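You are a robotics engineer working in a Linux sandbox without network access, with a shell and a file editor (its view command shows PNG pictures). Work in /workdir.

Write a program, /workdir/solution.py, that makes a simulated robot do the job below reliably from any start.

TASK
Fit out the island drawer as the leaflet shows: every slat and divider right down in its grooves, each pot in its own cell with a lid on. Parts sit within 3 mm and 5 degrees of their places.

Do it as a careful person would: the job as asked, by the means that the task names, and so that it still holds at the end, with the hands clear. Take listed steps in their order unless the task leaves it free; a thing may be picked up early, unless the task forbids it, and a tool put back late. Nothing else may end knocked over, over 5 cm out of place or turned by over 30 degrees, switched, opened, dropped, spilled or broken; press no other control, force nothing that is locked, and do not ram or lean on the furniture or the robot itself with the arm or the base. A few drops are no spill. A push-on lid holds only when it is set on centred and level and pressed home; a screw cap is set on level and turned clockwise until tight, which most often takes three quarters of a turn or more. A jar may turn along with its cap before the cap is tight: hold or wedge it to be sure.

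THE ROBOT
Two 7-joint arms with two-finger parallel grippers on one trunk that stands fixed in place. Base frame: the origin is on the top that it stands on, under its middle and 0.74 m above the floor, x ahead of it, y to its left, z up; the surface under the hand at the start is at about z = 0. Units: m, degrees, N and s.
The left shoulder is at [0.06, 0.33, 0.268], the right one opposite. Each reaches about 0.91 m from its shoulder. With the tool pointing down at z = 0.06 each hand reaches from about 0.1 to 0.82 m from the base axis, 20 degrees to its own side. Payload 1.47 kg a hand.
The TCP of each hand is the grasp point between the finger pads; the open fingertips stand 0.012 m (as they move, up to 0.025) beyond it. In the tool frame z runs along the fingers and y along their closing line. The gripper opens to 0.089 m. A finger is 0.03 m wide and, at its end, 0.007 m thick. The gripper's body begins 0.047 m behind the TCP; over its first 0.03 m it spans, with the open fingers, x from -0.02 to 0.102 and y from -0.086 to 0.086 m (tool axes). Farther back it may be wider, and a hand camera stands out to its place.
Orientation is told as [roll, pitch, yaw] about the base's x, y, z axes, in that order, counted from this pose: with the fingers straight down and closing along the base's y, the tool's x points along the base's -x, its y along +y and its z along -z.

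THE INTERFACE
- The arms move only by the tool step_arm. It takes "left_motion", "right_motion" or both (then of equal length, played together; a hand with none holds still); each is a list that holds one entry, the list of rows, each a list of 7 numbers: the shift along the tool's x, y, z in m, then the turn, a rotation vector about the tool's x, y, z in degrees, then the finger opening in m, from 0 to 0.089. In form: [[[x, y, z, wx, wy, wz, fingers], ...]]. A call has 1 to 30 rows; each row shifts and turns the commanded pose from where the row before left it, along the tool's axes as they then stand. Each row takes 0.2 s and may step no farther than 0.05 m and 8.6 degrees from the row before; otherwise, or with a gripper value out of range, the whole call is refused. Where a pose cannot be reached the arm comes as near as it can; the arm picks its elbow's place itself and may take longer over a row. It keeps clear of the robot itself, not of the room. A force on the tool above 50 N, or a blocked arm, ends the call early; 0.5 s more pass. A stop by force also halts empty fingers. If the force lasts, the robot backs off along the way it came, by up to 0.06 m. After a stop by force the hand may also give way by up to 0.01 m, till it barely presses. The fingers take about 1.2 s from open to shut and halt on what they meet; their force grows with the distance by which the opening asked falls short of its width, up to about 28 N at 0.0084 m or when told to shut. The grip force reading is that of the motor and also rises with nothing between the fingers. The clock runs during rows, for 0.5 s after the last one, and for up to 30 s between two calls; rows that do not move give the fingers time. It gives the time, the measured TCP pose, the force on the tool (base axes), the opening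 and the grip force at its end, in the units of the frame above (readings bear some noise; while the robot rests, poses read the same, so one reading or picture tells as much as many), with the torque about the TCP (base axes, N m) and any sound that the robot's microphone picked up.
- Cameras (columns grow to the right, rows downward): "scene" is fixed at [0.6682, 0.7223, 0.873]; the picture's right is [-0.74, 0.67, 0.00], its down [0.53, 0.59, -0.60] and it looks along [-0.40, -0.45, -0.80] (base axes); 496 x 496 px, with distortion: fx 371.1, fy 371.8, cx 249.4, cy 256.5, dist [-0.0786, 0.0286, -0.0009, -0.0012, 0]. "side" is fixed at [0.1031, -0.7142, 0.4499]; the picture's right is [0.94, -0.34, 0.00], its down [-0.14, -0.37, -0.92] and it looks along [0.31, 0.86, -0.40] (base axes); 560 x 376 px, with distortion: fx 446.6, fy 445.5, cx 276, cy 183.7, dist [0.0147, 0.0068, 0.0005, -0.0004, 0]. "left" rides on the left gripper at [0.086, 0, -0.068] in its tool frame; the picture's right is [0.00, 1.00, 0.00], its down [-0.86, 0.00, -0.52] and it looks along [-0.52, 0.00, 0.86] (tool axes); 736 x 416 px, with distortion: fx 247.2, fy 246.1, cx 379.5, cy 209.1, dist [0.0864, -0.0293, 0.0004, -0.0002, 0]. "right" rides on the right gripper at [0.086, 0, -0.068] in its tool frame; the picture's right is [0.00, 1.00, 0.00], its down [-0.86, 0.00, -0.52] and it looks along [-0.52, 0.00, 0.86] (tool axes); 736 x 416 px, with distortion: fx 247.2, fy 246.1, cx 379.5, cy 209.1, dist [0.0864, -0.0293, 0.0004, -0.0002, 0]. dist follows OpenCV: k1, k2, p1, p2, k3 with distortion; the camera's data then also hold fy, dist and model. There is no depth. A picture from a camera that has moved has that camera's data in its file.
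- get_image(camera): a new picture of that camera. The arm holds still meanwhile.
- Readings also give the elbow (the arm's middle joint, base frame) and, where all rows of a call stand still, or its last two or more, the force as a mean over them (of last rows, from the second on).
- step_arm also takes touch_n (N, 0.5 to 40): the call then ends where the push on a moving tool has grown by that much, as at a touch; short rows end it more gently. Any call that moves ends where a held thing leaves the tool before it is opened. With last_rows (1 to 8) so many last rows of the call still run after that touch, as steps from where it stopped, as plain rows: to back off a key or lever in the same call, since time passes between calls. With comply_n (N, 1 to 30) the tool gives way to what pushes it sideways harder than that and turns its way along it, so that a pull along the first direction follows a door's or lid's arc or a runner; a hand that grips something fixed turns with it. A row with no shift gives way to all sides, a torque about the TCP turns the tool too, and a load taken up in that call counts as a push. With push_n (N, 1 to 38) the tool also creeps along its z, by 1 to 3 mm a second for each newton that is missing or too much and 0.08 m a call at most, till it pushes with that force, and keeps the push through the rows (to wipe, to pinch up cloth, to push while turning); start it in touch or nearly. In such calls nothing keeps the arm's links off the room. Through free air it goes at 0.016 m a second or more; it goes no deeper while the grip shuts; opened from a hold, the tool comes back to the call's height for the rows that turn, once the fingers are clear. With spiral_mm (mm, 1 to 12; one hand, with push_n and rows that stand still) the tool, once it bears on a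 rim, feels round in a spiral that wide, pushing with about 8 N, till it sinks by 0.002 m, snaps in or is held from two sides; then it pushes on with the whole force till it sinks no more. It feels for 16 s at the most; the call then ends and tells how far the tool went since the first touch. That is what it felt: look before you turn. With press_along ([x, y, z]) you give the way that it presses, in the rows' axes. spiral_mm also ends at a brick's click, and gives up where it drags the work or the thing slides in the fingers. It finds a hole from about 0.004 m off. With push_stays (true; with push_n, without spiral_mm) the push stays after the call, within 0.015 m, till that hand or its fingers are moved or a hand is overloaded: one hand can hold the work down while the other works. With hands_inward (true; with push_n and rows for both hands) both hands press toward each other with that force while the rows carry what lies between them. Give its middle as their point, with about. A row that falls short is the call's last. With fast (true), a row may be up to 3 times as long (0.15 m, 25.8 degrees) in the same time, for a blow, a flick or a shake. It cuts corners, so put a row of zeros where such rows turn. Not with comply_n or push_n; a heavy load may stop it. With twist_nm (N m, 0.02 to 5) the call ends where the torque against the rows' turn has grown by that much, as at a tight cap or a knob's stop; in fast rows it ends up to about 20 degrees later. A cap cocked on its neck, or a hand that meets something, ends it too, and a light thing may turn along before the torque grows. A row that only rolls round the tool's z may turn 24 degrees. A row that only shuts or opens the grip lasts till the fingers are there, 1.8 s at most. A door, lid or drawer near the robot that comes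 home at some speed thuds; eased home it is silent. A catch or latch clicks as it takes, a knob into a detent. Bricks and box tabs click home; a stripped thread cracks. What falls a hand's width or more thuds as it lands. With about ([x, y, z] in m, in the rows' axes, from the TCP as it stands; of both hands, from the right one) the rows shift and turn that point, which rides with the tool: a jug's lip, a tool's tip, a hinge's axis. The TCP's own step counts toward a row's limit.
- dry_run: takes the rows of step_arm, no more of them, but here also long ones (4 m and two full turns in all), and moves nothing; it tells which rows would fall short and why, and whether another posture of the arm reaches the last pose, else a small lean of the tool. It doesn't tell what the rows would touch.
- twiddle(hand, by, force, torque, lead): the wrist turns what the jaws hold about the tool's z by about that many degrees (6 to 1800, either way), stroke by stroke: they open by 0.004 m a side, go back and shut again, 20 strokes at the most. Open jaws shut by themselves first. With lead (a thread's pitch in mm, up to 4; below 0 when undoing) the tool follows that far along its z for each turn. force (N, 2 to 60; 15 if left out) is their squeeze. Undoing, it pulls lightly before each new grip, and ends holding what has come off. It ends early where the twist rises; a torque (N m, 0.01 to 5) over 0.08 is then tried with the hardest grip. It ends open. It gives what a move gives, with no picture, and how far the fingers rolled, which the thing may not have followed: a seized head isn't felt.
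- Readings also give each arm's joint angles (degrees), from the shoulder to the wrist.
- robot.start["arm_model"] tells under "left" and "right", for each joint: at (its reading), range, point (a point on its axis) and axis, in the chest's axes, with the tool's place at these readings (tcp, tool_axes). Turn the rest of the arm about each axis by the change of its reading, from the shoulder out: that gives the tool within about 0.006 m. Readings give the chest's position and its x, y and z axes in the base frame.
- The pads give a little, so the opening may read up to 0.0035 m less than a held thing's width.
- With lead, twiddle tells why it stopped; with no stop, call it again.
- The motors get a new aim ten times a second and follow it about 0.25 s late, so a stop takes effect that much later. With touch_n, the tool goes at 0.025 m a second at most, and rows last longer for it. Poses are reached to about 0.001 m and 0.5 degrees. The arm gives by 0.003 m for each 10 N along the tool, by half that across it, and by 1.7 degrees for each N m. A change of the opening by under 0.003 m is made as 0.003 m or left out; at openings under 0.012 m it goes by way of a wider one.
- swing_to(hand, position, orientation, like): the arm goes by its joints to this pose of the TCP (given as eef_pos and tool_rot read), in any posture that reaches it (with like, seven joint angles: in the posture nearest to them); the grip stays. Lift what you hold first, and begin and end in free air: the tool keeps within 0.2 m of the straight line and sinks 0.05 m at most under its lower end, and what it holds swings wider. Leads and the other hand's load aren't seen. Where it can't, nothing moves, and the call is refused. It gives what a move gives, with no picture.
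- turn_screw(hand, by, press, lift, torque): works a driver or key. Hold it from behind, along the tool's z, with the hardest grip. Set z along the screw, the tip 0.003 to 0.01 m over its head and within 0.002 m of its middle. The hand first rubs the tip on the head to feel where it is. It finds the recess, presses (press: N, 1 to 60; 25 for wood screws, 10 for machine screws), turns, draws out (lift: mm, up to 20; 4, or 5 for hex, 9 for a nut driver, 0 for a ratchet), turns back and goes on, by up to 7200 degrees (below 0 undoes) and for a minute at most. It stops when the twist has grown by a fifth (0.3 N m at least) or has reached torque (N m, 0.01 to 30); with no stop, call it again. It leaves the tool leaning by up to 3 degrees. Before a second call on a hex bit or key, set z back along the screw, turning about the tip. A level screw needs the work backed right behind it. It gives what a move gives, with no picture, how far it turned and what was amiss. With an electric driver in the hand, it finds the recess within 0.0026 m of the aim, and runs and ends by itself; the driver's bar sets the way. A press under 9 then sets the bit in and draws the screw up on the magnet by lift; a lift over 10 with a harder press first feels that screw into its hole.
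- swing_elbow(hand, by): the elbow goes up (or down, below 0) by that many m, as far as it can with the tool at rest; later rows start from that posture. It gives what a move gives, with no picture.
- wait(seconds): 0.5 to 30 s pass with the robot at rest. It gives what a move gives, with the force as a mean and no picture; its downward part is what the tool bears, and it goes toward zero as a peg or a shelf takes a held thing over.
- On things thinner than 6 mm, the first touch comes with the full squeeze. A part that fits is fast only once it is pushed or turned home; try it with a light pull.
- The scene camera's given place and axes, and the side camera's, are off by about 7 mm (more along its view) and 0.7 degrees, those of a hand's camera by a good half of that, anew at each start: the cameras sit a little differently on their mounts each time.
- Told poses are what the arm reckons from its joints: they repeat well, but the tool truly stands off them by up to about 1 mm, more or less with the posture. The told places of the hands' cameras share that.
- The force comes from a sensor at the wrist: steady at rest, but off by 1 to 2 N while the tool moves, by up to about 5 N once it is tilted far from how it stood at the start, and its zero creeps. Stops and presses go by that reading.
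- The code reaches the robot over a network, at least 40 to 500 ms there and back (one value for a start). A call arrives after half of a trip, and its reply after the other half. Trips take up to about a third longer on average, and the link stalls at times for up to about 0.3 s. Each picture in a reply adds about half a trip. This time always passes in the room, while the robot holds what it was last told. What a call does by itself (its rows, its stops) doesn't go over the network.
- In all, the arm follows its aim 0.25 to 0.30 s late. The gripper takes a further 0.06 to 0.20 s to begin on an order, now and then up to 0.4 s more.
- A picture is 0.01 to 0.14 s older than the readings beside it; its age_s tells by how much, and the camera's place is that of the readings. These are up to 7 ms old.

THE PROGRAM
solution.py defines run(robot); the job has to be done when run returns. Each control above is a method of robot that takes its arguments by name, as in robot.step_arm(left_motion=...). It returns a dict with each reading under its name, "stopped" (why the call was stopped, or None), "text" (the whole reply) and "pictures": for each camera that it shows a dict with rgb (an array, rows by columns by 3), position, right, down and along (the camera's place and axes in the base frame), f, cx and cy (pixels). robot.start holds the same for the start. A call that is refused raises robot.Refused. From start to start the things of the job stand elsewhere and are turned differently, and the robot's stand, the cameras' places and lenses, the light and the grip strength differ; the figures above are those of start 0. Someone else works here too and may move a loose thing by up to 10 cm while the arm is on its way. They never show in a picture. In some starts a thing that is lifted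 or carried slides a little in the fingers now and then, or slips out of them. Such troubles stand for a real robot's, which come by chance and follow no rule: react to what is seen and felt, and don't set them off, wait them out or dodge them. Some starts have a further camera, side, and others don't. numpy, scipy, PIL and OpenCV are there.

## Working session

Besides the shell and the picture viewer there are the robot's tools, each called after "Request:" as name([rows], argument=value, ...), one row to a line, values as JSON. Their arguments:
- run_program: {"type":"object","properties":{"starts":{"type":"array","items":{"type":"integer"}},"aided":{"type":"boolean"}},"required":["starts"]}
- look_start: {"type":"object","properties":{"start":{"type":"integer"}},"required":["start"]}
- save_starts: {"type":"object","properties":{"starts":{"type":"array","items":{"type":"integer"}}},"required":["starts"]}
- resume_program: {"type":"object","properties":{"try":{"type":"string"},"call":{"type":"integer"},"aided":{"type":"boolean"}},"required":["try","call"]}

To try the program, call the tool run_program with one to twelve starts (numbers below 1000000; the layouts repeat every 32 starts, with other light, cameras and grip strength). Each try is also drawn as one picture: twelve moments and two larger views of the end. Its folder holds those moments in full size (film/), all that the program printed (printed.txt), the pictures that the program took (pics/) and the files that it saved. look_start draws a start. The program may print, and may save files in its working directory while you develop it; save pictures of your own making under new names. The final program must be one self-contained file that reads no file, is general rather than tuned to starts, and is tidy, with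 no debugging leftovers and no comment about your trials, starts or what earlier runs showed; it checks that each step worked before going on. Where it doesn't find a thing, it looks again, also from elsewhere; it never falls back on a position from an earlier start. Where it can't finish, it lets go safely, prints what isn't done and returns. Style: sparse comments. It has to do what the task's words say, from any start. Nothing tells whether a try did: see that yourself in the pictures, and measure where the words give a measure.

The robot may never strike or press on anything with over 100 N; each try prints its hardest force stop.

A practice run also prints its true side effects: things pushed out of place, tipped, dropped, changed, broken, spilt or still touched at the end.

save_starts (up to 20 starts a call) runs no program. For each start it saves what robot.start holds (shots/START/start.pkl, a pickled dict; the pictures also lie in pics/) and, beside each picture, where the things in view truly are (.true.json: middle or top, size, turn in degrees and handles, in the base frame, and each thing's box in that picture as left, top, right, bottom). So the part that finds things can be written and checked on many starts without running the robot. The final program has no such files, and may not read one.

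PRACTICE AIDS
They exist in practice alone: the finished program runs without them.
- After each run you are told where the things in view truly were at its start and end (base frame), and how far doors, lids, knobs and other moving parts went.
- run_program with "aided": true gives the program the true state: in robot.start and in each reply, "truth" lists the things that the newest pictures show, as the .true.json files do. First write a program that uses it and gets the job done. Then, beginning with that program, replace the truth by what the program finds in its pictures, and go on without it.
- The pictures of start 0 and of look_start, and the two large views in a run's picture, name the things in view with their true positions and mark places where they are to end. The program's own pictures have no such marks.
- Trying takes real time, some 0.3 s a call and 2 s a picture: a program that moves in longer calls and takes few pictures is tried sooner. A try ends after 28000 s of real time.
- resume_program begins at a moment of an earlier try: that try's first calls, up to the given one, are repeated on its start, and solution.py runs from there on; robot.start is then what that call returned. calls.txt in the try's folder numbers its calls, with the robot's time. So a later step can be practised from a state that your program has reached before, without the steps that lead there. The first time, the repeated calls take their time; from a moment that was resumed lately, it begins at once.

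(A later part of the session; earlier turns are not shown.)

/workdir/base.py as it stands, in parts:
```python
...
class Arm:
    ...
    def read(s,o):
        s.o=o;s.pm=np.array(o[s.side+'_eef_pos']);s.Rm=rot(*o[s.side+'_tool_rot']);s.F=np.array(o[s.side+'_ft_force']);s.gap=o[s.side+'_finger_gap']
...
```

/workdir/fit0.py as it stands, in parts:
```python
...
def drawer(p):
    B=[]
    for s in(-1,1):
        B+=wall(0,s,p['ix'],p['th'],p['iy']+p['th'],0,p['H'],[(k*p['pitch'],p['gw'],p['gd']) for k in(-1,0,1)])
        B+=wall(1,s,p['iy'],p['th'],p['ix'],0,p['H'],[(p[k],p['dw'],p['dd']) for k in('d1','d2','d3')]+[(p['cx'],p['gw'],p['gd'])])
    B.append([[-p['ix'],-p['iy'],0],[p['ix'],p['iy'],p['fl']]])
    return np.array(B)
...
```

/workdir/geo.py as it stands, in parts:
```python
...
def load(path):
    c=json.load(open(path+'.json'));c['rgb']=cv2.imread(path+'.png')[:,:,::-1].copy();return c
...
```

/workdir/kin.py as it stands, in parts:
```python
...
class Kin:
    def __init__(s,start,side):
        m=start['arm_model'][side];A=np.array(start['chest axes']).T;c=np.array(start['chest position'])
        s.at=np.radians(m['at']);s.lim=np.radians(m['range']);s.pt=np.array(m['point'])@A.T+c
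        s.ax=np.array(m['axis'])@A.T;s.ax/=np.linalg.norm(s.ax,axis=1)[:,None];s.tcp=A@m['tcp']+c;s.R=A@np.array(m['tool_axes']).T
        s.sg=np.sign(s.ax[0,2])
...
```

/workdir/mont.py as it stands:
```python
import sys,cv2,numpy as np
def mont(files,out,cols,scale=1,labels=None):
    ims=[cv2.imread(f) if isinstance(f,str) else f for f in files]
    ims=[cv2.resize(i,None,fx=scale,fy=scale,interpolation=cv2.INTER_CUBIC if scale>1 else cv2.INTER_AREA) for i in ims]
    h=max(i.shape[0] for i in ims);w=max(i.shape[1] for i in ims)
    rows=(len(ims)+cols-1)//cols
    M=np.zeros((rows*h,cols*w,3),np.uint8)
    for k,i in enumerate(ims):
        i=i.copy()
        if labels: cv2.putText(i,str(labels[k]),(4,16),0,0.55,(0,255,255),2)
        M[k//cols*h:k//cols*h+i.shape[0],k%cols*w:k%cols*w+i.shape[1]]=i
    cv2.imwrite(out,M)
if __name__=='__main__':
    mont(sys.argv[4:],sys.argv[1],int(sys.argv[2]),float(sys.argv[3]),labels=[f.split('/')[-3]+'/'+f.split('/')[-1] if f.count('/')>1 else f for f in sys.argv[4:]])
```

View /workdir/tmp/m.png

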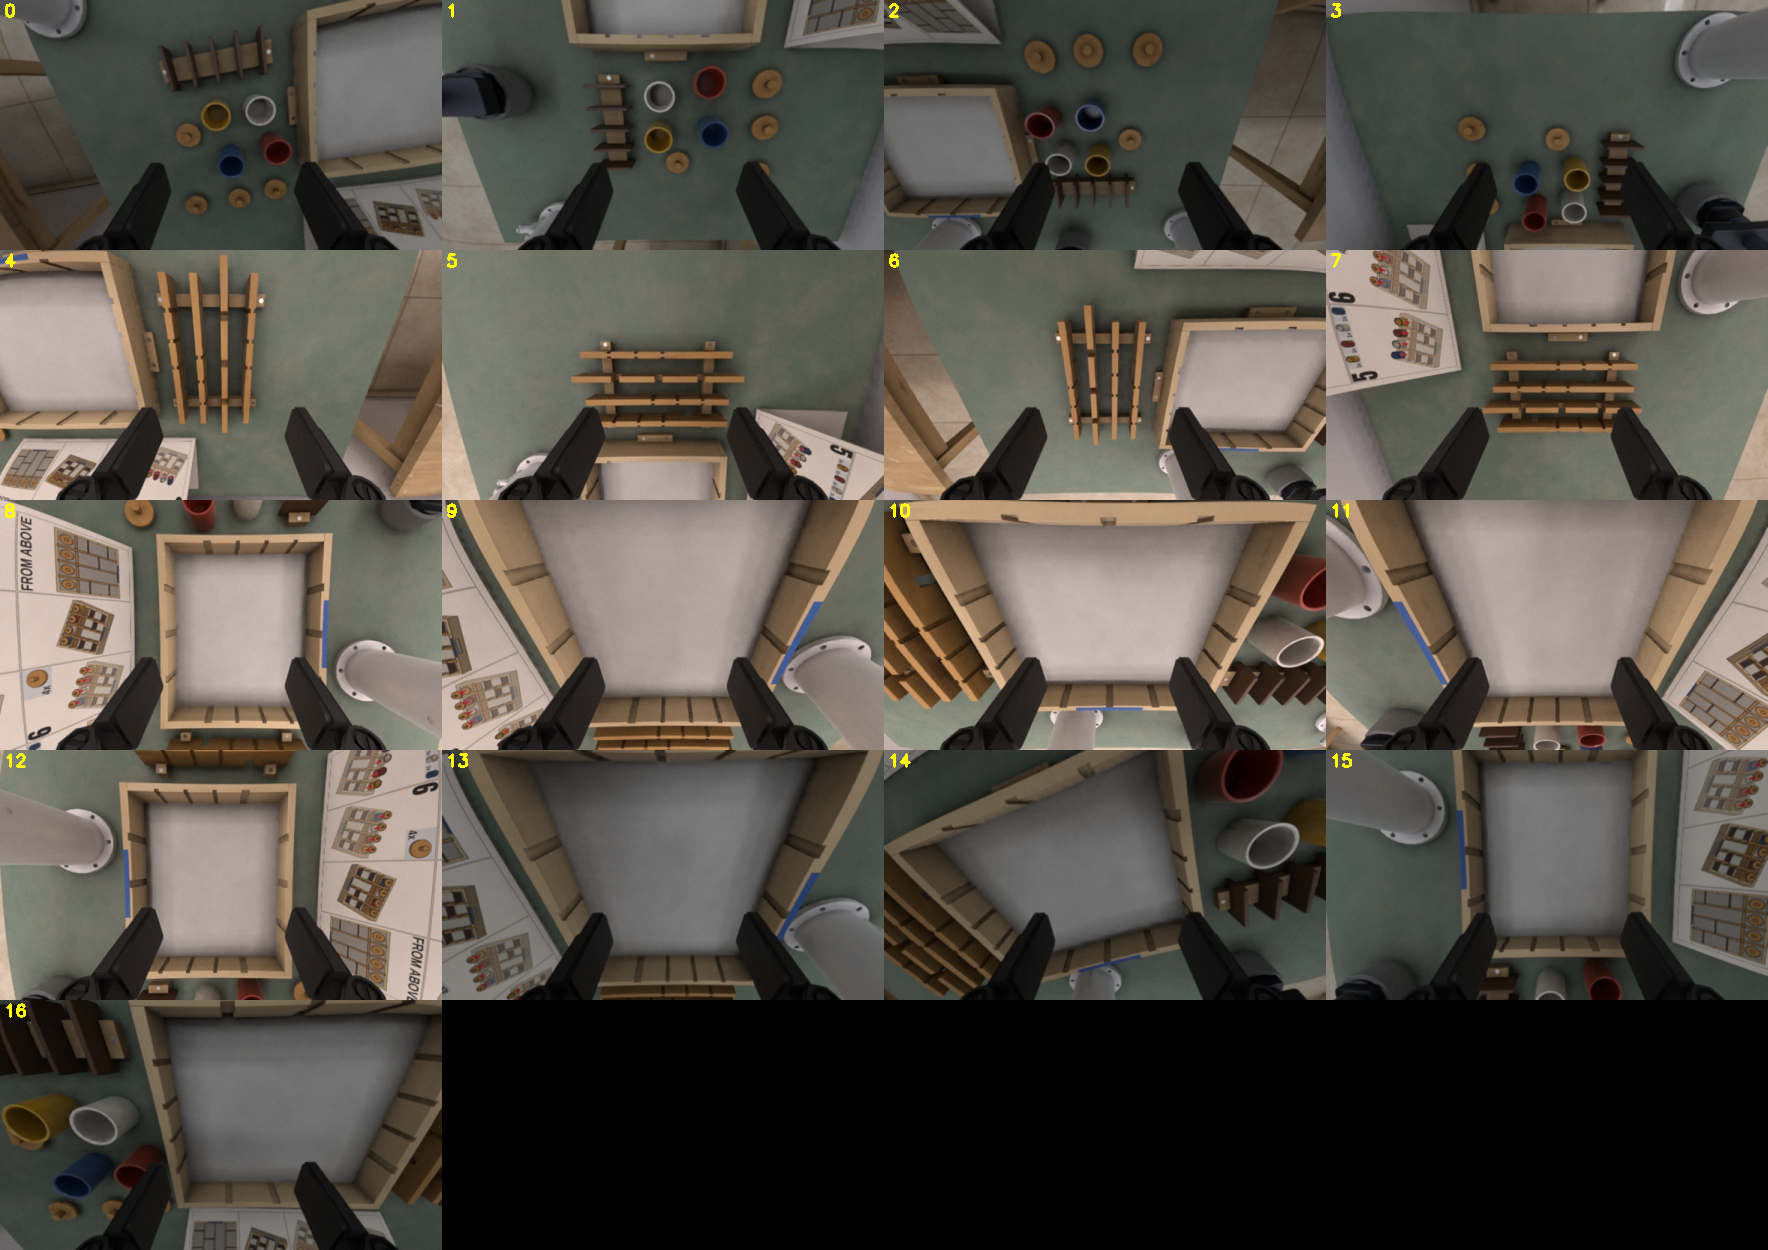

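```bash
cd /workdir && mkdir -p src && cat > src/a_model.py <<'E'
"""Fits out the island drawer: cross slat, grooved slats, dividers, pots and lids.

The hand cameras are calibrated on the drawer. Parts are found by colour and measured by fitting
their edges, then fed into their places by touch. Lengths are in m; poses are 4 x 4 matrices.
"""
import itertools

import cv2
import numpy as np
from numpy.linalg import inv, norm
from scipy.spatial.transform import Rotation

# ---------------------------------------------------------------- geometry

X, Y, Z = np.eye(3)


def frame(turn=np.eye(3), position=(0, 0, 0)):
    T = np.eye(4)
    T[:3, :3], T[:3, 3] = turn, position
    return T


def pose(x=0.0, y=0.0, z=0.0, roll=0.0, pitch=0.0, yaw=0.0):
    return frame(Rotation.from_euler("xyz", [roll, pitch, yaw], degrees=True).as_matrix(), (x, y, z))


def from_twist(v):
    return frame(Rotation.from_rotvec(v[3:]).as_matrix(), v[:3])


def to_twist(T):
    return np.r_[T[:3, 3], Rotation.from_matrix(T[:3, :3]).as_rotvec()]


def apply(T, points):
    return np.asarray(points) @ T[:3, :3].T + T[:3, 3]


def shifted(T, by):
    return frame(T[:3, :3], T[:3, 3] + by)


def heading(T):
    return np.degrees(np.arctan2(T[1, 0], T[0, 0]))


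def tilt(T):
    return np.degrees(np.arccos(np.clip(T[2, 2], -1, 1)))


def unit(v):
    return v / (norm(v, axis=-1, keepdims=True) + 1e-12)


def spread(mm, degrees):
    """Standard deviations of a pose along and about its own axes."""
    return np.r_[np.ones(3) * mm / 1000, np.radians(np.ones(3) * degrees)]


def lattice(low, high, step):
    axes = [np.linspace(a, b, max(2, int(np.ceil((b - a) / step)) + 1)) for a, b in zip(low, high)]
    return np.stack(np.meshgrid(*axes, indexing="ij"), -1).reshape(-1, 3)


def circle(count):
    a = np.arange(count) * 2 * np.pi / count
    return np.c_[np.cos(a), np.sin(a), np.zeros(count)]


class Shape:
    """A union of boxes (low, high) or of coaxial discs (radius, foot, top), with samples of its edges."""

    def __init__(self, boxes=(), discs=(), mouth=None, step=0.002):
        self.boxes = np.array(boxes, float).reshape(-1, 2, 3)
        self.discs = np.array(discs, float).reshape(-1, 3)
        self.round = len(self.discs) > 0
        bounds = np.array([*self.boxes, *([(-r, -r, a), (r, r, b)] for r, a, b in self.discs)])
        self.low, self.high = bounds[:, 0].min(0), bounds[:, 1].max(0)
        self.radius = norm(np.maximum(-self.low, self.high))
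        edges = np.concatenate([*self.box_edges(step), *self.disc_edges(step)], axis=1)
        point, _, a, b = edges
        filled = sum(self.distance(point + 5e-5 * (s * a + t * b)) < 0 for s in (-1, 1) for t in (-1, 1))
        edges = edges[:, (filled == 1) | (filled == 3)]
        if mouth:
            edges = np.concatenate([edges, self.ring(mouth, self.high[2], 1, step)], axis=1)
            edges[2, -int(2 * np.pi * mouth / step):] = Z
        self.points, self.tangents, self.normals = edges[0], edges[1], edges[2:]
        inner = lattice(self.low + 1e-4, self.high - 1e-4, 2 * step)
        self.filling = inner[self.distance(inner) < 0]

    def box_edges(self, step):
        for (low, high), axis, s, t in itertools.product(self.boxes, range(3), (-1, 1), (-1, 1)):
            along, a, b = np.roll(np.eye(3), -axis, 0)
            count = max(1, int((high - low)[axis] / step))
            share = (np.arange(count)[:, None] + 0.5) / count * along + (s > 0) * a + (t > 0) * b
            yield np.array(np.broadcast_arrays(low + share * (high - low), along, s * a, t * b))

    def disc_edges(self, step):
        for radius, foot, top in self.discs:
            yield self.ring(radius, foot, -1, step)
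            yield self.ring(radius, top, 1, step)

    @staticmethod
    def ring(radius, height, facing, step):
        out = circle(int(2 * np.pi * radius / step))
        return np.array(np.broadcast_arrays(radius * out + height * Z, np.cross(Z, out), out, facing * Z))

    def distance(self, points):
        if self.round:
            r, foot, top = self.discs.T
            z = points[:, 2:]
            beyond = np.stack([norm(points[:, :2], axis=1)[:, None] - r, np.maximum(foot - z, z - top)], -1)
        else:
            beyond = np.maximum(self.boxes[:, 0] - points[:, None], points[:, None] - self.boxes[:, 1])
        return (norm(np.maximum(beyond, 0), axis=2) + np.minimum(beyond.max(2), 0)).min(1)

    def hides(self, points, eye):
        """Tells for each point whether the shape lies between it and the eye."""
        ray = unit(eye - points)
        ray[np.abs(ray) < 1e-9] = 1e-9
        a, b = (self.low - points) / ray, (self.high - points) / ray
        result = np.maximum(a, b).min(1) > np.maximum(np.minimum(a, b).max(1), 0)
        points, ray = points[result], ray[result]
        if self.round:
            r, foot, top = self.discs.T
            square = (ray[:, :2] ** 2).sum(1, keepdims=True)
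            middle = -(points * ray)[:, :2].sum(1, keepdims=True) / square
            half = np.sqrt(np.maximum(middle**2 + (r**2 - (points[:, :2] ** 2).sum(1, keepdims=True)) / square, 0))
            a = np.stack([middle - half, (foot - points[:, 2:]) / ray[:, 2:]], -1)
            b = np.stack([middle + half, (top - points[:, 2:]) / ray[:, 2:]], -1)
        else:
            a, b = ((self.boxes[:, k] - points[:, None]) / ray[:, None] for k in (0, 1))
        enter, leave = np.minimum(a, b).max(2), np.maximum(a, b).min(2)
        result[result] = ((leave > np.maximum(enter, 0) + 1e-4) & (enter < norm(eye - points, axis=1)[:, None])).any(1)
        return result

    def outline(self, eye):
        """Points and tangents of the edges, with the flanks of discs as seen from the eye."""
        points, tangents = [self.points], [self.tangents]
        for (r, foot, top), side in itertools.product(self.discs, (-1, 1)):
            if norm(eye[:2]) > 1.2 * r:
                a = np.arctan2(eye[1], eye[0]) + side * np.arccos(r / norm(eye[:2]))
                heights = np.arange(foot + 0.001, top, 0.002)[:, None]
                points.append((r + 1e-5) * np.array([np.cos(a), np.sin(a), 0]) + heights * Z)
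                tangents.append(np.ones_like(heights) * Z)
        return np.vstack(points), np.vstack(tangents)


class Body:
    def __init__(self, name, shape, colour, T=None):
        self.name, self.shape, self.colour, self.T = name, shape, colour, T

    def at(self, T):
        return Body(self.name, self.shape, self.colour, T)

    def distance(self, points, within=0.03):
        """Signed distances, capped at a value beyond which they don't matter."""
        local = apply(inv(self.T), points)
        near = ((local > self.shape.low - within) & (local < self.shape.high + within)).all(1)
        result = np.full(len(local), within)
        result[near] = np.minimum(self.shape.distance(local[near]), within)
        return result

    def hides(self, points, eye):
        back = inv(self.T)
        return self.shape.hides(apply(back, points), apply(back, eye))


# ---------------------------------------------------------------- the kit
# In the drawer's frame x runs from the taped front to the back and y to the left.

INSIDE = (0.135, 0.158)
WALL, RIM, FLOOR = 0.013, 0.0555, 0.0098
PITCH = 0.082
CROSS_X = 0.063
DIVIDER_XS = (-0.088, -0.039, 0.010)
CELL_X = 0.102
WIDE_GROOVE, NARROW_GROOVE, GROOVE_DEPTH = 0.0134, 0.0074, 0.004


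def bar(length, section, cuts=()):
    """Boxes of a bar along x; a section is (y0, z0, y1, z1) and a cut is (x, width, what is left)."""
    pieces, x = [], -length / 2
    for middle, width, left in cuts:
        pieces += [(x, middle - width / 2, section), (middle - width / 2, middle + width / 2, left)]
        x = middle + width / 2
    return np.array([[(a, *s[:2]), (b, *s[2:])] for a, b, s in [*pieces, (x, length / 2, section)]])


def drawer_boxes():
    def wall(length, inside, grooves):
        left = (inside + GROOVE_DEPTH, 0, inside + WALL, RIM)
        return bar(length, (inside, 0, inside + WALL, RIM), [(*groove, left) for groove in grooves])

    side = wall(2 * INSIDE[0], INSIDE[1], [*((x, NARROW_GROOVE) for x in DIVIDER_XS), (CROSS_X, WIDE_GROOVE)])
    end = wall(2 * (INSIDE[1] + WALL), INSIDE[0], [(k * PITCH, WIDE_GROOVE) for k in (-1, 0, 1)])[:, :, [1, 0, 2]]
    bottom = [[(-INSIDE[0], -INSIDE[1], 0), (*INSIDE, FLOOR)]]
    return np.sort(np.concatenate([side, side * (1, -1, 1), end, end * (-1, 1, 1), bottom]), axis=1)


SLAT_SECTION = (-0.0059, -0.021, 0.0059, 0.021)
DRAWER = Shape(drawer_boxes(), step=0.004)
CROSS = Shape(bar(0.323, SLAT_SECTION, [(k * PITCH, 0.0155, (-0.0059, -0.021, 0.0059, 0)) for k in (-1, 0, 1)]))
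SLAT = Shape(bar(0.277, SLAT_SECTION, [*((x, NARROW_GROOVE, (-0.0025, -0.021, 0.0025, 0.021)) for x in DIVIDER_XS),
                                       (CROSS_X, WIDE_GROOVE, (-0.0059, 0, 0.0059, 0.021))]))
DIVIDER = Shape(bar(0.075, (-0.003, -0.02, 0.003, 0.02)), step=0.0015)
POT = Shape(discs=[(0.027, -0.027, 0.027)], mouth=0.0235)
LID = Shape(discs=[(0.0225, -0.013, -0.007), (0.027, -0.007, -0.002), (0.0075, -0.002, 0.013)], step=0.0015)

# The leaflet's plan: columns count from the left and grooves from the front.
DIVIDER_PLAN = ((0, 0), (0, 2), (2, 1), (3, 0), (3, 2))
POT_PLAN = ("blue", "white", "red", "yellow")


def column_y(column):
    return (1.5 - column) * PITCH


# ---------------------------------------------------------------- the gripper, in the tool's frame

DOWN = frame(np.diag([-1.0, 1.0, -1.0]))
MOUNT = pose(0.0865, 0, -0.0672, pitch=-31.15) @ pose(yaw=90)
OPEN = 0.089


def fingertip(gap):
    """How far the fingertips stand beyond the TCP at this opening."""
    return np.interp(gap, (0, 0.012, 0.03, 0.054, 0.07, OPEN), (0.025, 0.0254, 0.025, 0.0224, 0.019, 0.0126))


def gripper_boxes(gap):
    y, tip = gap / 2, fingertip(gap)
    finger = np.array([[(-0.015, y, tip - 0.055), (0.015, y + 0.007, tip)],
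                       [(-0.015, y, tip - 0.055), (0.015, y + 0.012, tip - 0.0185)],
                       [(-0.017, y - 0.002, tip - 0.06), (0.017, y + 0.019, tip - 0.04)],
                       [(-0.02, y / 2, -0.05), (0.02, y + 0.036, tip - 0.052)]])
    housing = [[(-0.04, -0.08, -0.15), (0.04, 0.08, -0.047)], [(0.04, -0.025, -0.11), (0.112, 0.025, -0.047)],
               [(-0.05, -0.05, -0.3), (0.05, 0.05, -0.15)]]
    return np.sort(np.concatenate([finger, finger * (1, -1, 1), housing]), axis=1)
E
cat > src/b_view.py <<'E'


# ---------------------------------------------------------------- pictures

BENCH_RGB = np.array([92.0, 110.0, 98.0])


class Camera:
    """What is learnt about a hand camera: how it sits on its mount, and its colour gains."""

    def __init__(self):
        self.fix = np.eye(4)
        self.calibrated = False
        self.gain = None

    def balance_on_bench(self, rgb):
        pixels = cv2.blur(rgb, (5, 5))[::4, ::4].reshape(-1, 3) + 1.0
        pixels = pixels[pixels[:, 1] > 0.5 * np.median(pixels[:, 1])]
        greenness = pixels[:, 1] / (0.7 * pixels[:, 0] + 0.3 * pixels[:, 2])
        self.gain = BENCH_RGB / np.median(pixels[greenness > np.quantile(greenness, 0.75)], axis=0)


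class View:
    def __init__(self, picture, camera, gap):
        self.camera, self.rgb, self.gap = camera, np.ascontiguousarray(picture["rgb"]), gap
        axes = np.array([picture["right"], picture["down"], picture["along"]]).T
        self.told = frame(Rotation.from_matrix(axes).as_matrix(), picture["position"])
        self.fix = np.eye(4)
        self.focal = np.array([picture["f"], picture.get("fy", picture["f"])], np.float32)
        self.centre = np.array([picture["cx"], picture["cy"]], np.float32) - 0.45
        self.distortion = [float(k) for k in picture.get("dist", np.zeros(5))]
        self.size = np.array(self.rgb.shape[1::-1])
        if camera.gain is None:
            camera.balance_on_bench(self.rgb)
        self.develop()

    def develop(self):
        self.image = cv2.GaussianBlur((self.rgb * self.camera.gain).astype(np.float32), (0, 0), 0.7)
        self.maps = {}
        covered = np.zeros(self.rgb.shape[:2], np.uint8)
        covered[-20:] = covered[0] = covered[:, 0] = covered[:, -1] = 1
        to_camera = inv(MOUNT @ self.camera.fix)
        for low, high in gripper_boxes(self.gap)[:8]:
            corners = self.pixels(apply(to_camera, lattice(low, high, 1)))
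            cv2.fillConvexPoly(covered, cv2.convexHull(np.round(corners).astype(np.int32)), 1)
        margin = 5 if self.camera.calibrated else 25
        self.clear = cv2.dilate(covered, np.ones((margin, margin), np.uint8)) == 0

    @property
    def T(self):
        return self.told @ self.camera.fix @ self.fix

    @property
    def eye(self):
        return self.T[:3, 3]

    @property
    def tool(self):
        return self.T @ inv(MOUNT @ self.camera.fix)

    def pixels(self, local):
        k1, k2, p1, p2, k3 = self.distortion
        depth = np.maximum(local[..., 2], 1e-4)
        x, y = local[..., 0] / depth, local[..., 1] / depth
        r2 = np.minimum(x * x + y * y, 3.2)
        radial = 1 + r2 * (k1 + r2 * (k2 + r2 * k3)) + np.clip(2 * (p1 * y + p2 * x), -0.1, 0.1)
        return np.stack([x * radial + p2 * r2, y * radial + p1 * r2], -1) * self.focal + self.centre

    def project(self, points):
        return self.pixels(apply(inv(self.T).astype(points.dtype), points))

    def index(self, pixels):
        column, row = np.moveaxis(np.clip(pixels + 0.5, 0, self.size - 1).astype(int), -1, 0)
        return row, column

    def shows(self, points, occluders):
        shown = self.clear[self.index(self.project(points))]
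        for body in occluders:
            shown[shown] = ~body.hides(points[shown], self.eye)
        return shown

    def nearest_edges(self, pixels, normals, reach):
        """Offsets along the normals to the likeliest edges, and the edges' contrasts."""
        steps = np.arange(-reach - 1, reach + 1.01, 0.5)
        line = pixels[:, None] + steps[:, None] * normals[:, None]
        profile = 0
        for aside in (-1, 0, 1):
            at = (line + aside * (normals[:, ::-1] * (1, -1))[:, None]).astype(np.float32)
            profile = profile + cv2.remap(self.image, at, None, cv2.INTER_CUBIC, borderMode=cv2.BORDER_REPLICATE) / 3
        slope = norm(profile[:, 2:] - profile[:, :-2], axis=2)
        level = np.sqrt(norm(profile[:, 2:-2], axis=2) + 20)
        before, here, after, steps = slope[:, :-2], slope[:, 1:-1], slope[:, 2:], steps[2:-2]
        contrast = ((here > before) & (here >= after)) * here / level
        best = np.arange(len(pixels)), (contrast * np.exp(-0.85 * (steps / reach) ** 2)).argmax(1)
        bend = np.minimum(before[best] - 2 * here[best] + after[best], -1e-6)
        return steps[best[1]] + np.clip(0.25 * (before[best] - after[best]) / bend, -0.5, 0.5), contrast[best]

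    def match(self, body, occluders, reach):
        """Pairs the body's visible edge points with edges in the picture."""
        points, tangents = body.shape.outline(apply(inv(body.T), self.eye))
        world = apply(body.T, points)
        pixels = self.project(world)
        run = (self.project(apply(body.T, points + 1e-4 * tangents)) - pixels) / 1e-4
        keep = norm(run, axis=1) * norm(world - self.eye, axis=1) > 0.3 * self.focal[0]
        keep[keep] = self.shows(world[keep], [body, *occluders])
        normals = unit(run[keep])[:, ::-1] * (1, -1)
        offsets, contrast = self.nearest_edges(pixels[keep], normals, reach) if keep.any() else np.zeros((2, 0))
        return points[keep], tangents[keep], normals, offsets, contrast


def fit(body, views, occluders, reaches, leeway, view_leeway=spread(0.01, 0.002), mount_leeway=None):
    """Lays the body's edges on those in the pictures, moving it, each view and the mount within their leeways."""
    origin, camera = body.T.copy(), views[0].camera
    stiffness = 1 / np.r_[leeway, spread(1e-4, 1e-5) if mount_leeway is None else mount_leeway,
                          np.tile(view_leeway, len(views))] ** 2
    for reach in reaches:
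        slopes, errors, trust = [], [], []
        for k, view in enumerate(views):
            points, _, normals, offsets, contrast = view.match(body, occluders, reach)
            to_camera = inv(view.T) @ body.T
            local = apply(to_camera, points)
            pixels = view.pixels(local)
            pull = np.stack([((view.pixels(local + 1e-5 * e) - pixels) * normals).sum(1) / 1e-5 for e in (X, Y, Z)], 1)
            own = pull @ to_camera[:3, :3]
            J = np.zeros((len(points), len(stiffness)))
            J[:, :6] = np.c_[own, np.cross(points, own)]
            J[:, 6:12] = J[:, 12 + 6 * k:18 + 6 * k] = -np.c_[pull, np.cross(local, pull)]
            slopes.append(J)
            errors.append(offsets)
            trust.append(np.clip((contrast - 0.15) / 0.8, 0, 1))
        J, errors, trust = np.vstack(slopes), np.concatenate(errors), np.concatenate(trust)
        strayed = np.concatenate([to_twist(inv(origin) @ body.T), to_twist(camera.fix) * (mount_leeway is not None),
                                  *(to_twist(view.fix) for view in views)])
        step = np.zeros(len(stiffness))
        for scale in np.linspace(0.8, 0.2, 8) * reach:
            weighted = J.T * (trust / (1 + ((errors - J @ step) / scale) ** 2))
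            step = np.linalg.solve(weighted @ J + np.diag(stiffness), weighted @ errors - stiffness * strayed)
        body.T = body.T @ from_twist(step[:6])
        if mount_leeway is not None:
            camera.fix = camera.fix @ from_twist(step[6:12])
        for view, twist in zip(views, step[12:].reshape(-1, 6)):
            view.fix = view.fix @ from_twist(twist)
E
cat > dev.py <<'E'
import glob,pickle,time,sys
import numpy as np
np.set_printoptions(suppress=True,precision=2,linewidth=170)
for f in sorted(glob.glob('/workdir/src/*.py')): exec(compile(open(f).read(),f,'exec'))
from mont import mont
def dataset(s):
    d=pickle.load(open(f'runs/006_start{s}/views.pkl','rb'));cams={k:Camera() for k in('left','right')}
    V=[View(p,cams[p['side']],p['gap']) for p in d['views']]
    parts=[]
    for t in d['truth']:
        n=t['name'];sh,col={'cross':(CROSS,'oak'),'grooved':(SLAT,'oak'),'walnut':(DIVIDER,'walnut'),'oak':(LID,'oak')}.get(n.split()[0],(POT,n.split()[0]))
        parts.append(Body(n,sh,col,pose(*t['centre'],yaw=t['yaw'])))
    dr=Body('drawer',DRAWER,'pale',pose(parts[4].T[0,3]+.11,.25,0))
    return V,cams,parts,dr
def show(T): return np.r_[T[:3,3]*1e3,Rotation.from_matrix(T[:3,:3]).as_euler('xyz',degrees=True)]
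def draw(v,bodies,occ=None,sc=2):
    im=cv2.resize(np.clip(v.image,0,255).astype(np.uint8)[:,:,::-1],None,fx=sc,fy=sc,interpolation=cv2.INTER_CUBIC)
    im[cv2.resize((~v.clear).astype(np.uint8),None,fx=sc,fy=sc)>0,0]=90
    for b in bodies:
        if b.T is None: continue
        P,_,n,off,c=v.match(b,[o for o in (bodies if occ is None else occ) if o is not b and o.T is not None],2)
        for q,o,k in zip(v.project(apply(b.T,P)),off,c):
            cv2.circle(im,tuple(np.round(((q+.5)*sc-.5)*16).astype(int).tolist()),8,(0,255,0) if abs(o)<1 and k>.3 else (0,0,255),-1,cv2.LINE_AA,4)
    return im
S=[2,3,8,9,16,22,23,24,25,31]
E
cat > t1.py <<'E'
from dev import *
import collections
C=collections.defaultdict(list)
for s in S:
    V,cams,parts,dr=dataset(s)
    for side,vs in(('left',V[8:13]),('right',V[13:])):
        t=time.time();d=dr.at(dr.T.copy())
        fit(d,vs,[],(8,5,3,2,1.5,1.5),spread((10,10,.5),(.05,.05,2)),spread(.1,.02),spread(4,.5))
        cams[side].calibrated=True
        fl=apply(d.T,lattice((-.08,-.1,FLOOR),(.08,.1,FLOOR),.01))
        cols=[np.median(v.image[v.index(v.project(fl[v.shows(fl,[])]))],axis=0) for v in vs]
        print(s,side,show(inv(dr.T)@d.T),show(cams[side].fix),np.mean(cols,0).round(),np.array(cols)[:,1].round(),round(time.time()-t,1))
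        cams[side].gain*=175/np.mean(cols,0)
    for v in V:
        v.develop()
        for b in parts+[dr]:
            P=b.shape.filling;P=P[b.shape.distance(P)<-(.002 if b.shape is DIVIDER else .0035)];P=apply(b.T,P[np.random.choice(len(P),100)])
            P=P[P[:,2]>(0.0 if b.shape is LID else .025)]
            P=P[v.shows(P,[o for o in parts+[dr] if o is not b])];C[b.colour+('L' if b.shape is LID else '')].append(v.image[v.index(v.project(P))])
        for n,P in (('green',np.vstack([lattice((.26,-.3,0.001),(.5,.05,0.001),.02),lattice((.2,.66,.001),(.5,.7,.001),.02)])),('floor',apply(dr.T,lattice((-.13,-.15,.011),(.13,.15,.011),.02)))):
            P=P[v.shows(P,parts+[dr])];C[n].append(v.image[v.index(v.project(P))])
im=np.zeros((800,1200,3),np.uint8)
for (k,v),col in zip(C.items(),[(0,128,255),(128,0,128),(255,0,0),(0,200,200),(255,255,255),(0,0,255),(0,255,255),(150,150,255),(0,255,0),(128,128,128)]):
    c=np.vstack(v)+8;f=np.c_[np.log(c[:,0]/c[:,1]),np.log(c[:,2]/c[:,1]),c.max(1)-8]
    print(k,len(f),*[np.quantile(f[:,i],[.02,.1,.5,.9,.98]) for i in range(3)])
    for q in f[np.random.choice(len(f),4000)]: cv2.circle(im,(int(450+q[0]*450),int(250-q[1]*350)),0,col)
cv2.imwrite('tmp/m.png',im)
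E
python3 t1.py
```

```text
2 left [-0.46  0.25 -0.37 -0.04  0.05 -0.  ] [-0.21  5.43 -3.33 -0.06  0.3  -0.25] [158. 167. 164.] [171. 167. 168. 159. 171.] 0.2
2 right [ 0.15 -1.11 -0.39 -0.07  0.04  0.12] [-2.63 -0.34  3.8   0.1   0.36 -0.52] [154. 165. 160.] [164. 171. 157. 166.] 0.2
3 left [ 0.26 -0.4  -0.3   0.01 -0.04 -0.09] [-1.36  2.6   0.09 -0.14  0.2  -0.21] [168. 181. 181.] [198. 168. 170. 181. 189.] 0.2
3 right [ 0.42  0.43  0.31  0.09 -0.04 -0.19] [-0.28 -1.56  3.53  0.01 -0.11  0.27] [178. 191. 188.] [197. 187. 184. 197.] 0.2
8 left [ 0.16  0.05 -0.67  0.01 -0.   -0.09] [ 3.84 -0.31 -4.63 -0.17  0.43 -0.33] [162. 173. 172.] [179. 167. 169. 178. 170.] 0.3
8 right [ 0.75  0.87 -0.24  0.14 -0.04 -0.21] [-3.77 -0.86 -5.55  0.32  0.06  0.03] [154. 167. 165.] [163. 167. 164. 172.] 0.2
9 left [-0.12  0.43 -0.7   0.07  0.02 -0.01] [ 1.5   2.93 -0.47 -0.29 -0.53 -0.03] [171. 181. 181.] [195. 169. 178. 181. 184.] 0.3
9 right [-0.66  0.41 -0.06  0.05  0.    0.26] [-1.1  -3.13  1.54  0.27 -0.28  0.27] [183. 195. 194.] [193. 191. 207. 189.] 0.2
16 left [ 0.4  -0.11 -0.72 -0.02 -0.04  0.06] [ 3.82  1.04  2.94 -0.12 -0.2  -0.46] [175. 188. 185.] [201. 177. 177. 190. 196.] 0.2
16 right [-0.71 -0.42 -0.41 -0.06 -0.03  0.28] [ 3.39 -2.29  1.98 -0.14  0.23  0.15] [154. 165. 163.] [158. 159. 166. 177.] 0.2
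22 left [ 0.16 -0.07 -0.41  0.06 -0.01 -0.13] [ 1.24  1.07 -1.51 -0.37 -0.08  0.06] [180. 191. 188.] [192. 187. 203. 183. 190.] 0.2
22 right [-0.34  0.27  0.11  0.07 -0.02  0.16] [ 2.64  1.76 -2.68  0.25  0.17  0.01] [170. 181. 179.] [170. 189. 182. 181.] 0.2
23 left [-0.15  0.36  0.05  0.02  0.03 -0.09] [ 0.38 -2.55  1.49 -0.05 -0.1  -0.  ] [155. 166. 166.] [168. 169. 162. 163. 170.] 0.2
23 right [-0.35  0.27  0.09  0.04  0.01  0.06] [ 1.49  0.02  2.97 -0.09  0.22 -0.52] [182. 197. 195.] [198. 198. 205. 188.] 0.2
24 left [-0.11  0.94 -0.18  0.12  0.02 -0.24] [2.58 0.95 6.56 0.25 0.03 0.17] [154. 163. 161.] [173. 154. 175. 156. 157.] 0.2
24 right [-0.28  0.21 -0.32  0.03 -0.04  0.05] [-2.95 -2.39  7.77  0.12 -0.08  0.32] [173. 185. 184.] [187. 181. 191. 182.] 0.2
25 left [ 0.1   0.4  -0.47  0.04 -0.04 -0.05] [ 1.18 -2.27 -0.19  0.18 -0.14  0.29] [148. 159. 157.] [157. 158. 155. 152. 174.] 0.2
25 right [-0.38  0.51  0.04  0.07 -0.01  0.08] [ 0.27 -0.46 -2.18  0.01 -0.01  0.31] [162. 174. 175.] [179. 181. 167. 168.] 0.2
31 left [ 0.41  0.36 -0.08 -0.01 -0.03  0.12] [ 2.66 -0.71 -6.48  0.03  0.04  0.13] [161. 171. 169.] [177. 163. 175. 162. 176.] 0.2
31 right [-0.18  0.24  0.11  0.03 -0.05  0.08] [-3.02 -1.46  5.3   0.19  0.1  -0.33] [174. 185. 183.] [179. 199. 174. 186.] 0.2
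oak 11041 [0.2  0.21 0.24 0.29 0.32] [-0.62 -0.56 -0.43 -0.35 -0.33] [ 55.29  72.34 149.68 177.06 187.4 ]
walnut 14306 [0.12 0.15 0.22 0.3  0.34] [-0.41 -0.34 -0.22 -0.08 -0.06] [ 30.49  35.99  55.74  99.75 112.28]
blue 2694 [-0.63 -0.56 -0.39 -0.11 -0.01] [0.07 0.23 0.48 0.58 0.65] [ 18.92  30.81  47.1  106.11 139.8 ]
oakL 13121 [0.21 0.22 0.25 0.3  0.34] [-0.64 -0.55 -0.43 -0.37 -0.35] [ 80.2   98.99 152.81 175.9  187.94]
white 4558 [0.   0.01 0.03 0.06 0.1 ] [-0.14 -0.11 -0.06 -0.03 -0.01] [ 46.27  65.48  96.12 155.95 199.26]
red 4217 [0.3  0.51 0.86 1.23 1.34] [-0.44 -0.35 -0.22 -0.07 -0.01] [ 22.38  34.94  58.79 106.74 146.36]
yellow 2986 [0.16 0.21 0.3  0.4  0.47] [-1.68 -1.55 -1.12 -0.58 -0.39] [ 34.68  51.52  80.49 139.49 185.16]
pale 4981 [0.1  0.11 0.13 0.15 0.17] [-0.29 -0.27 -0.24 -0.2  -0.18] [ 83.83 101.61 133.04 184.67 200.84]
green 22428 [-0.13 -0.11 -0.09 -0.05  0.09] [-0.22 -0.12 -0.1  -0.08 -0.07] [ 55.75  75.04 101.91 121.64 132.13]
floor 54036 [-0.01 -0.    0.    0.02  0.04] [-0.06 -0.03 -0.01  0.    0.01] [ 60.56 106.51 164.85 185.92 196.77]
```

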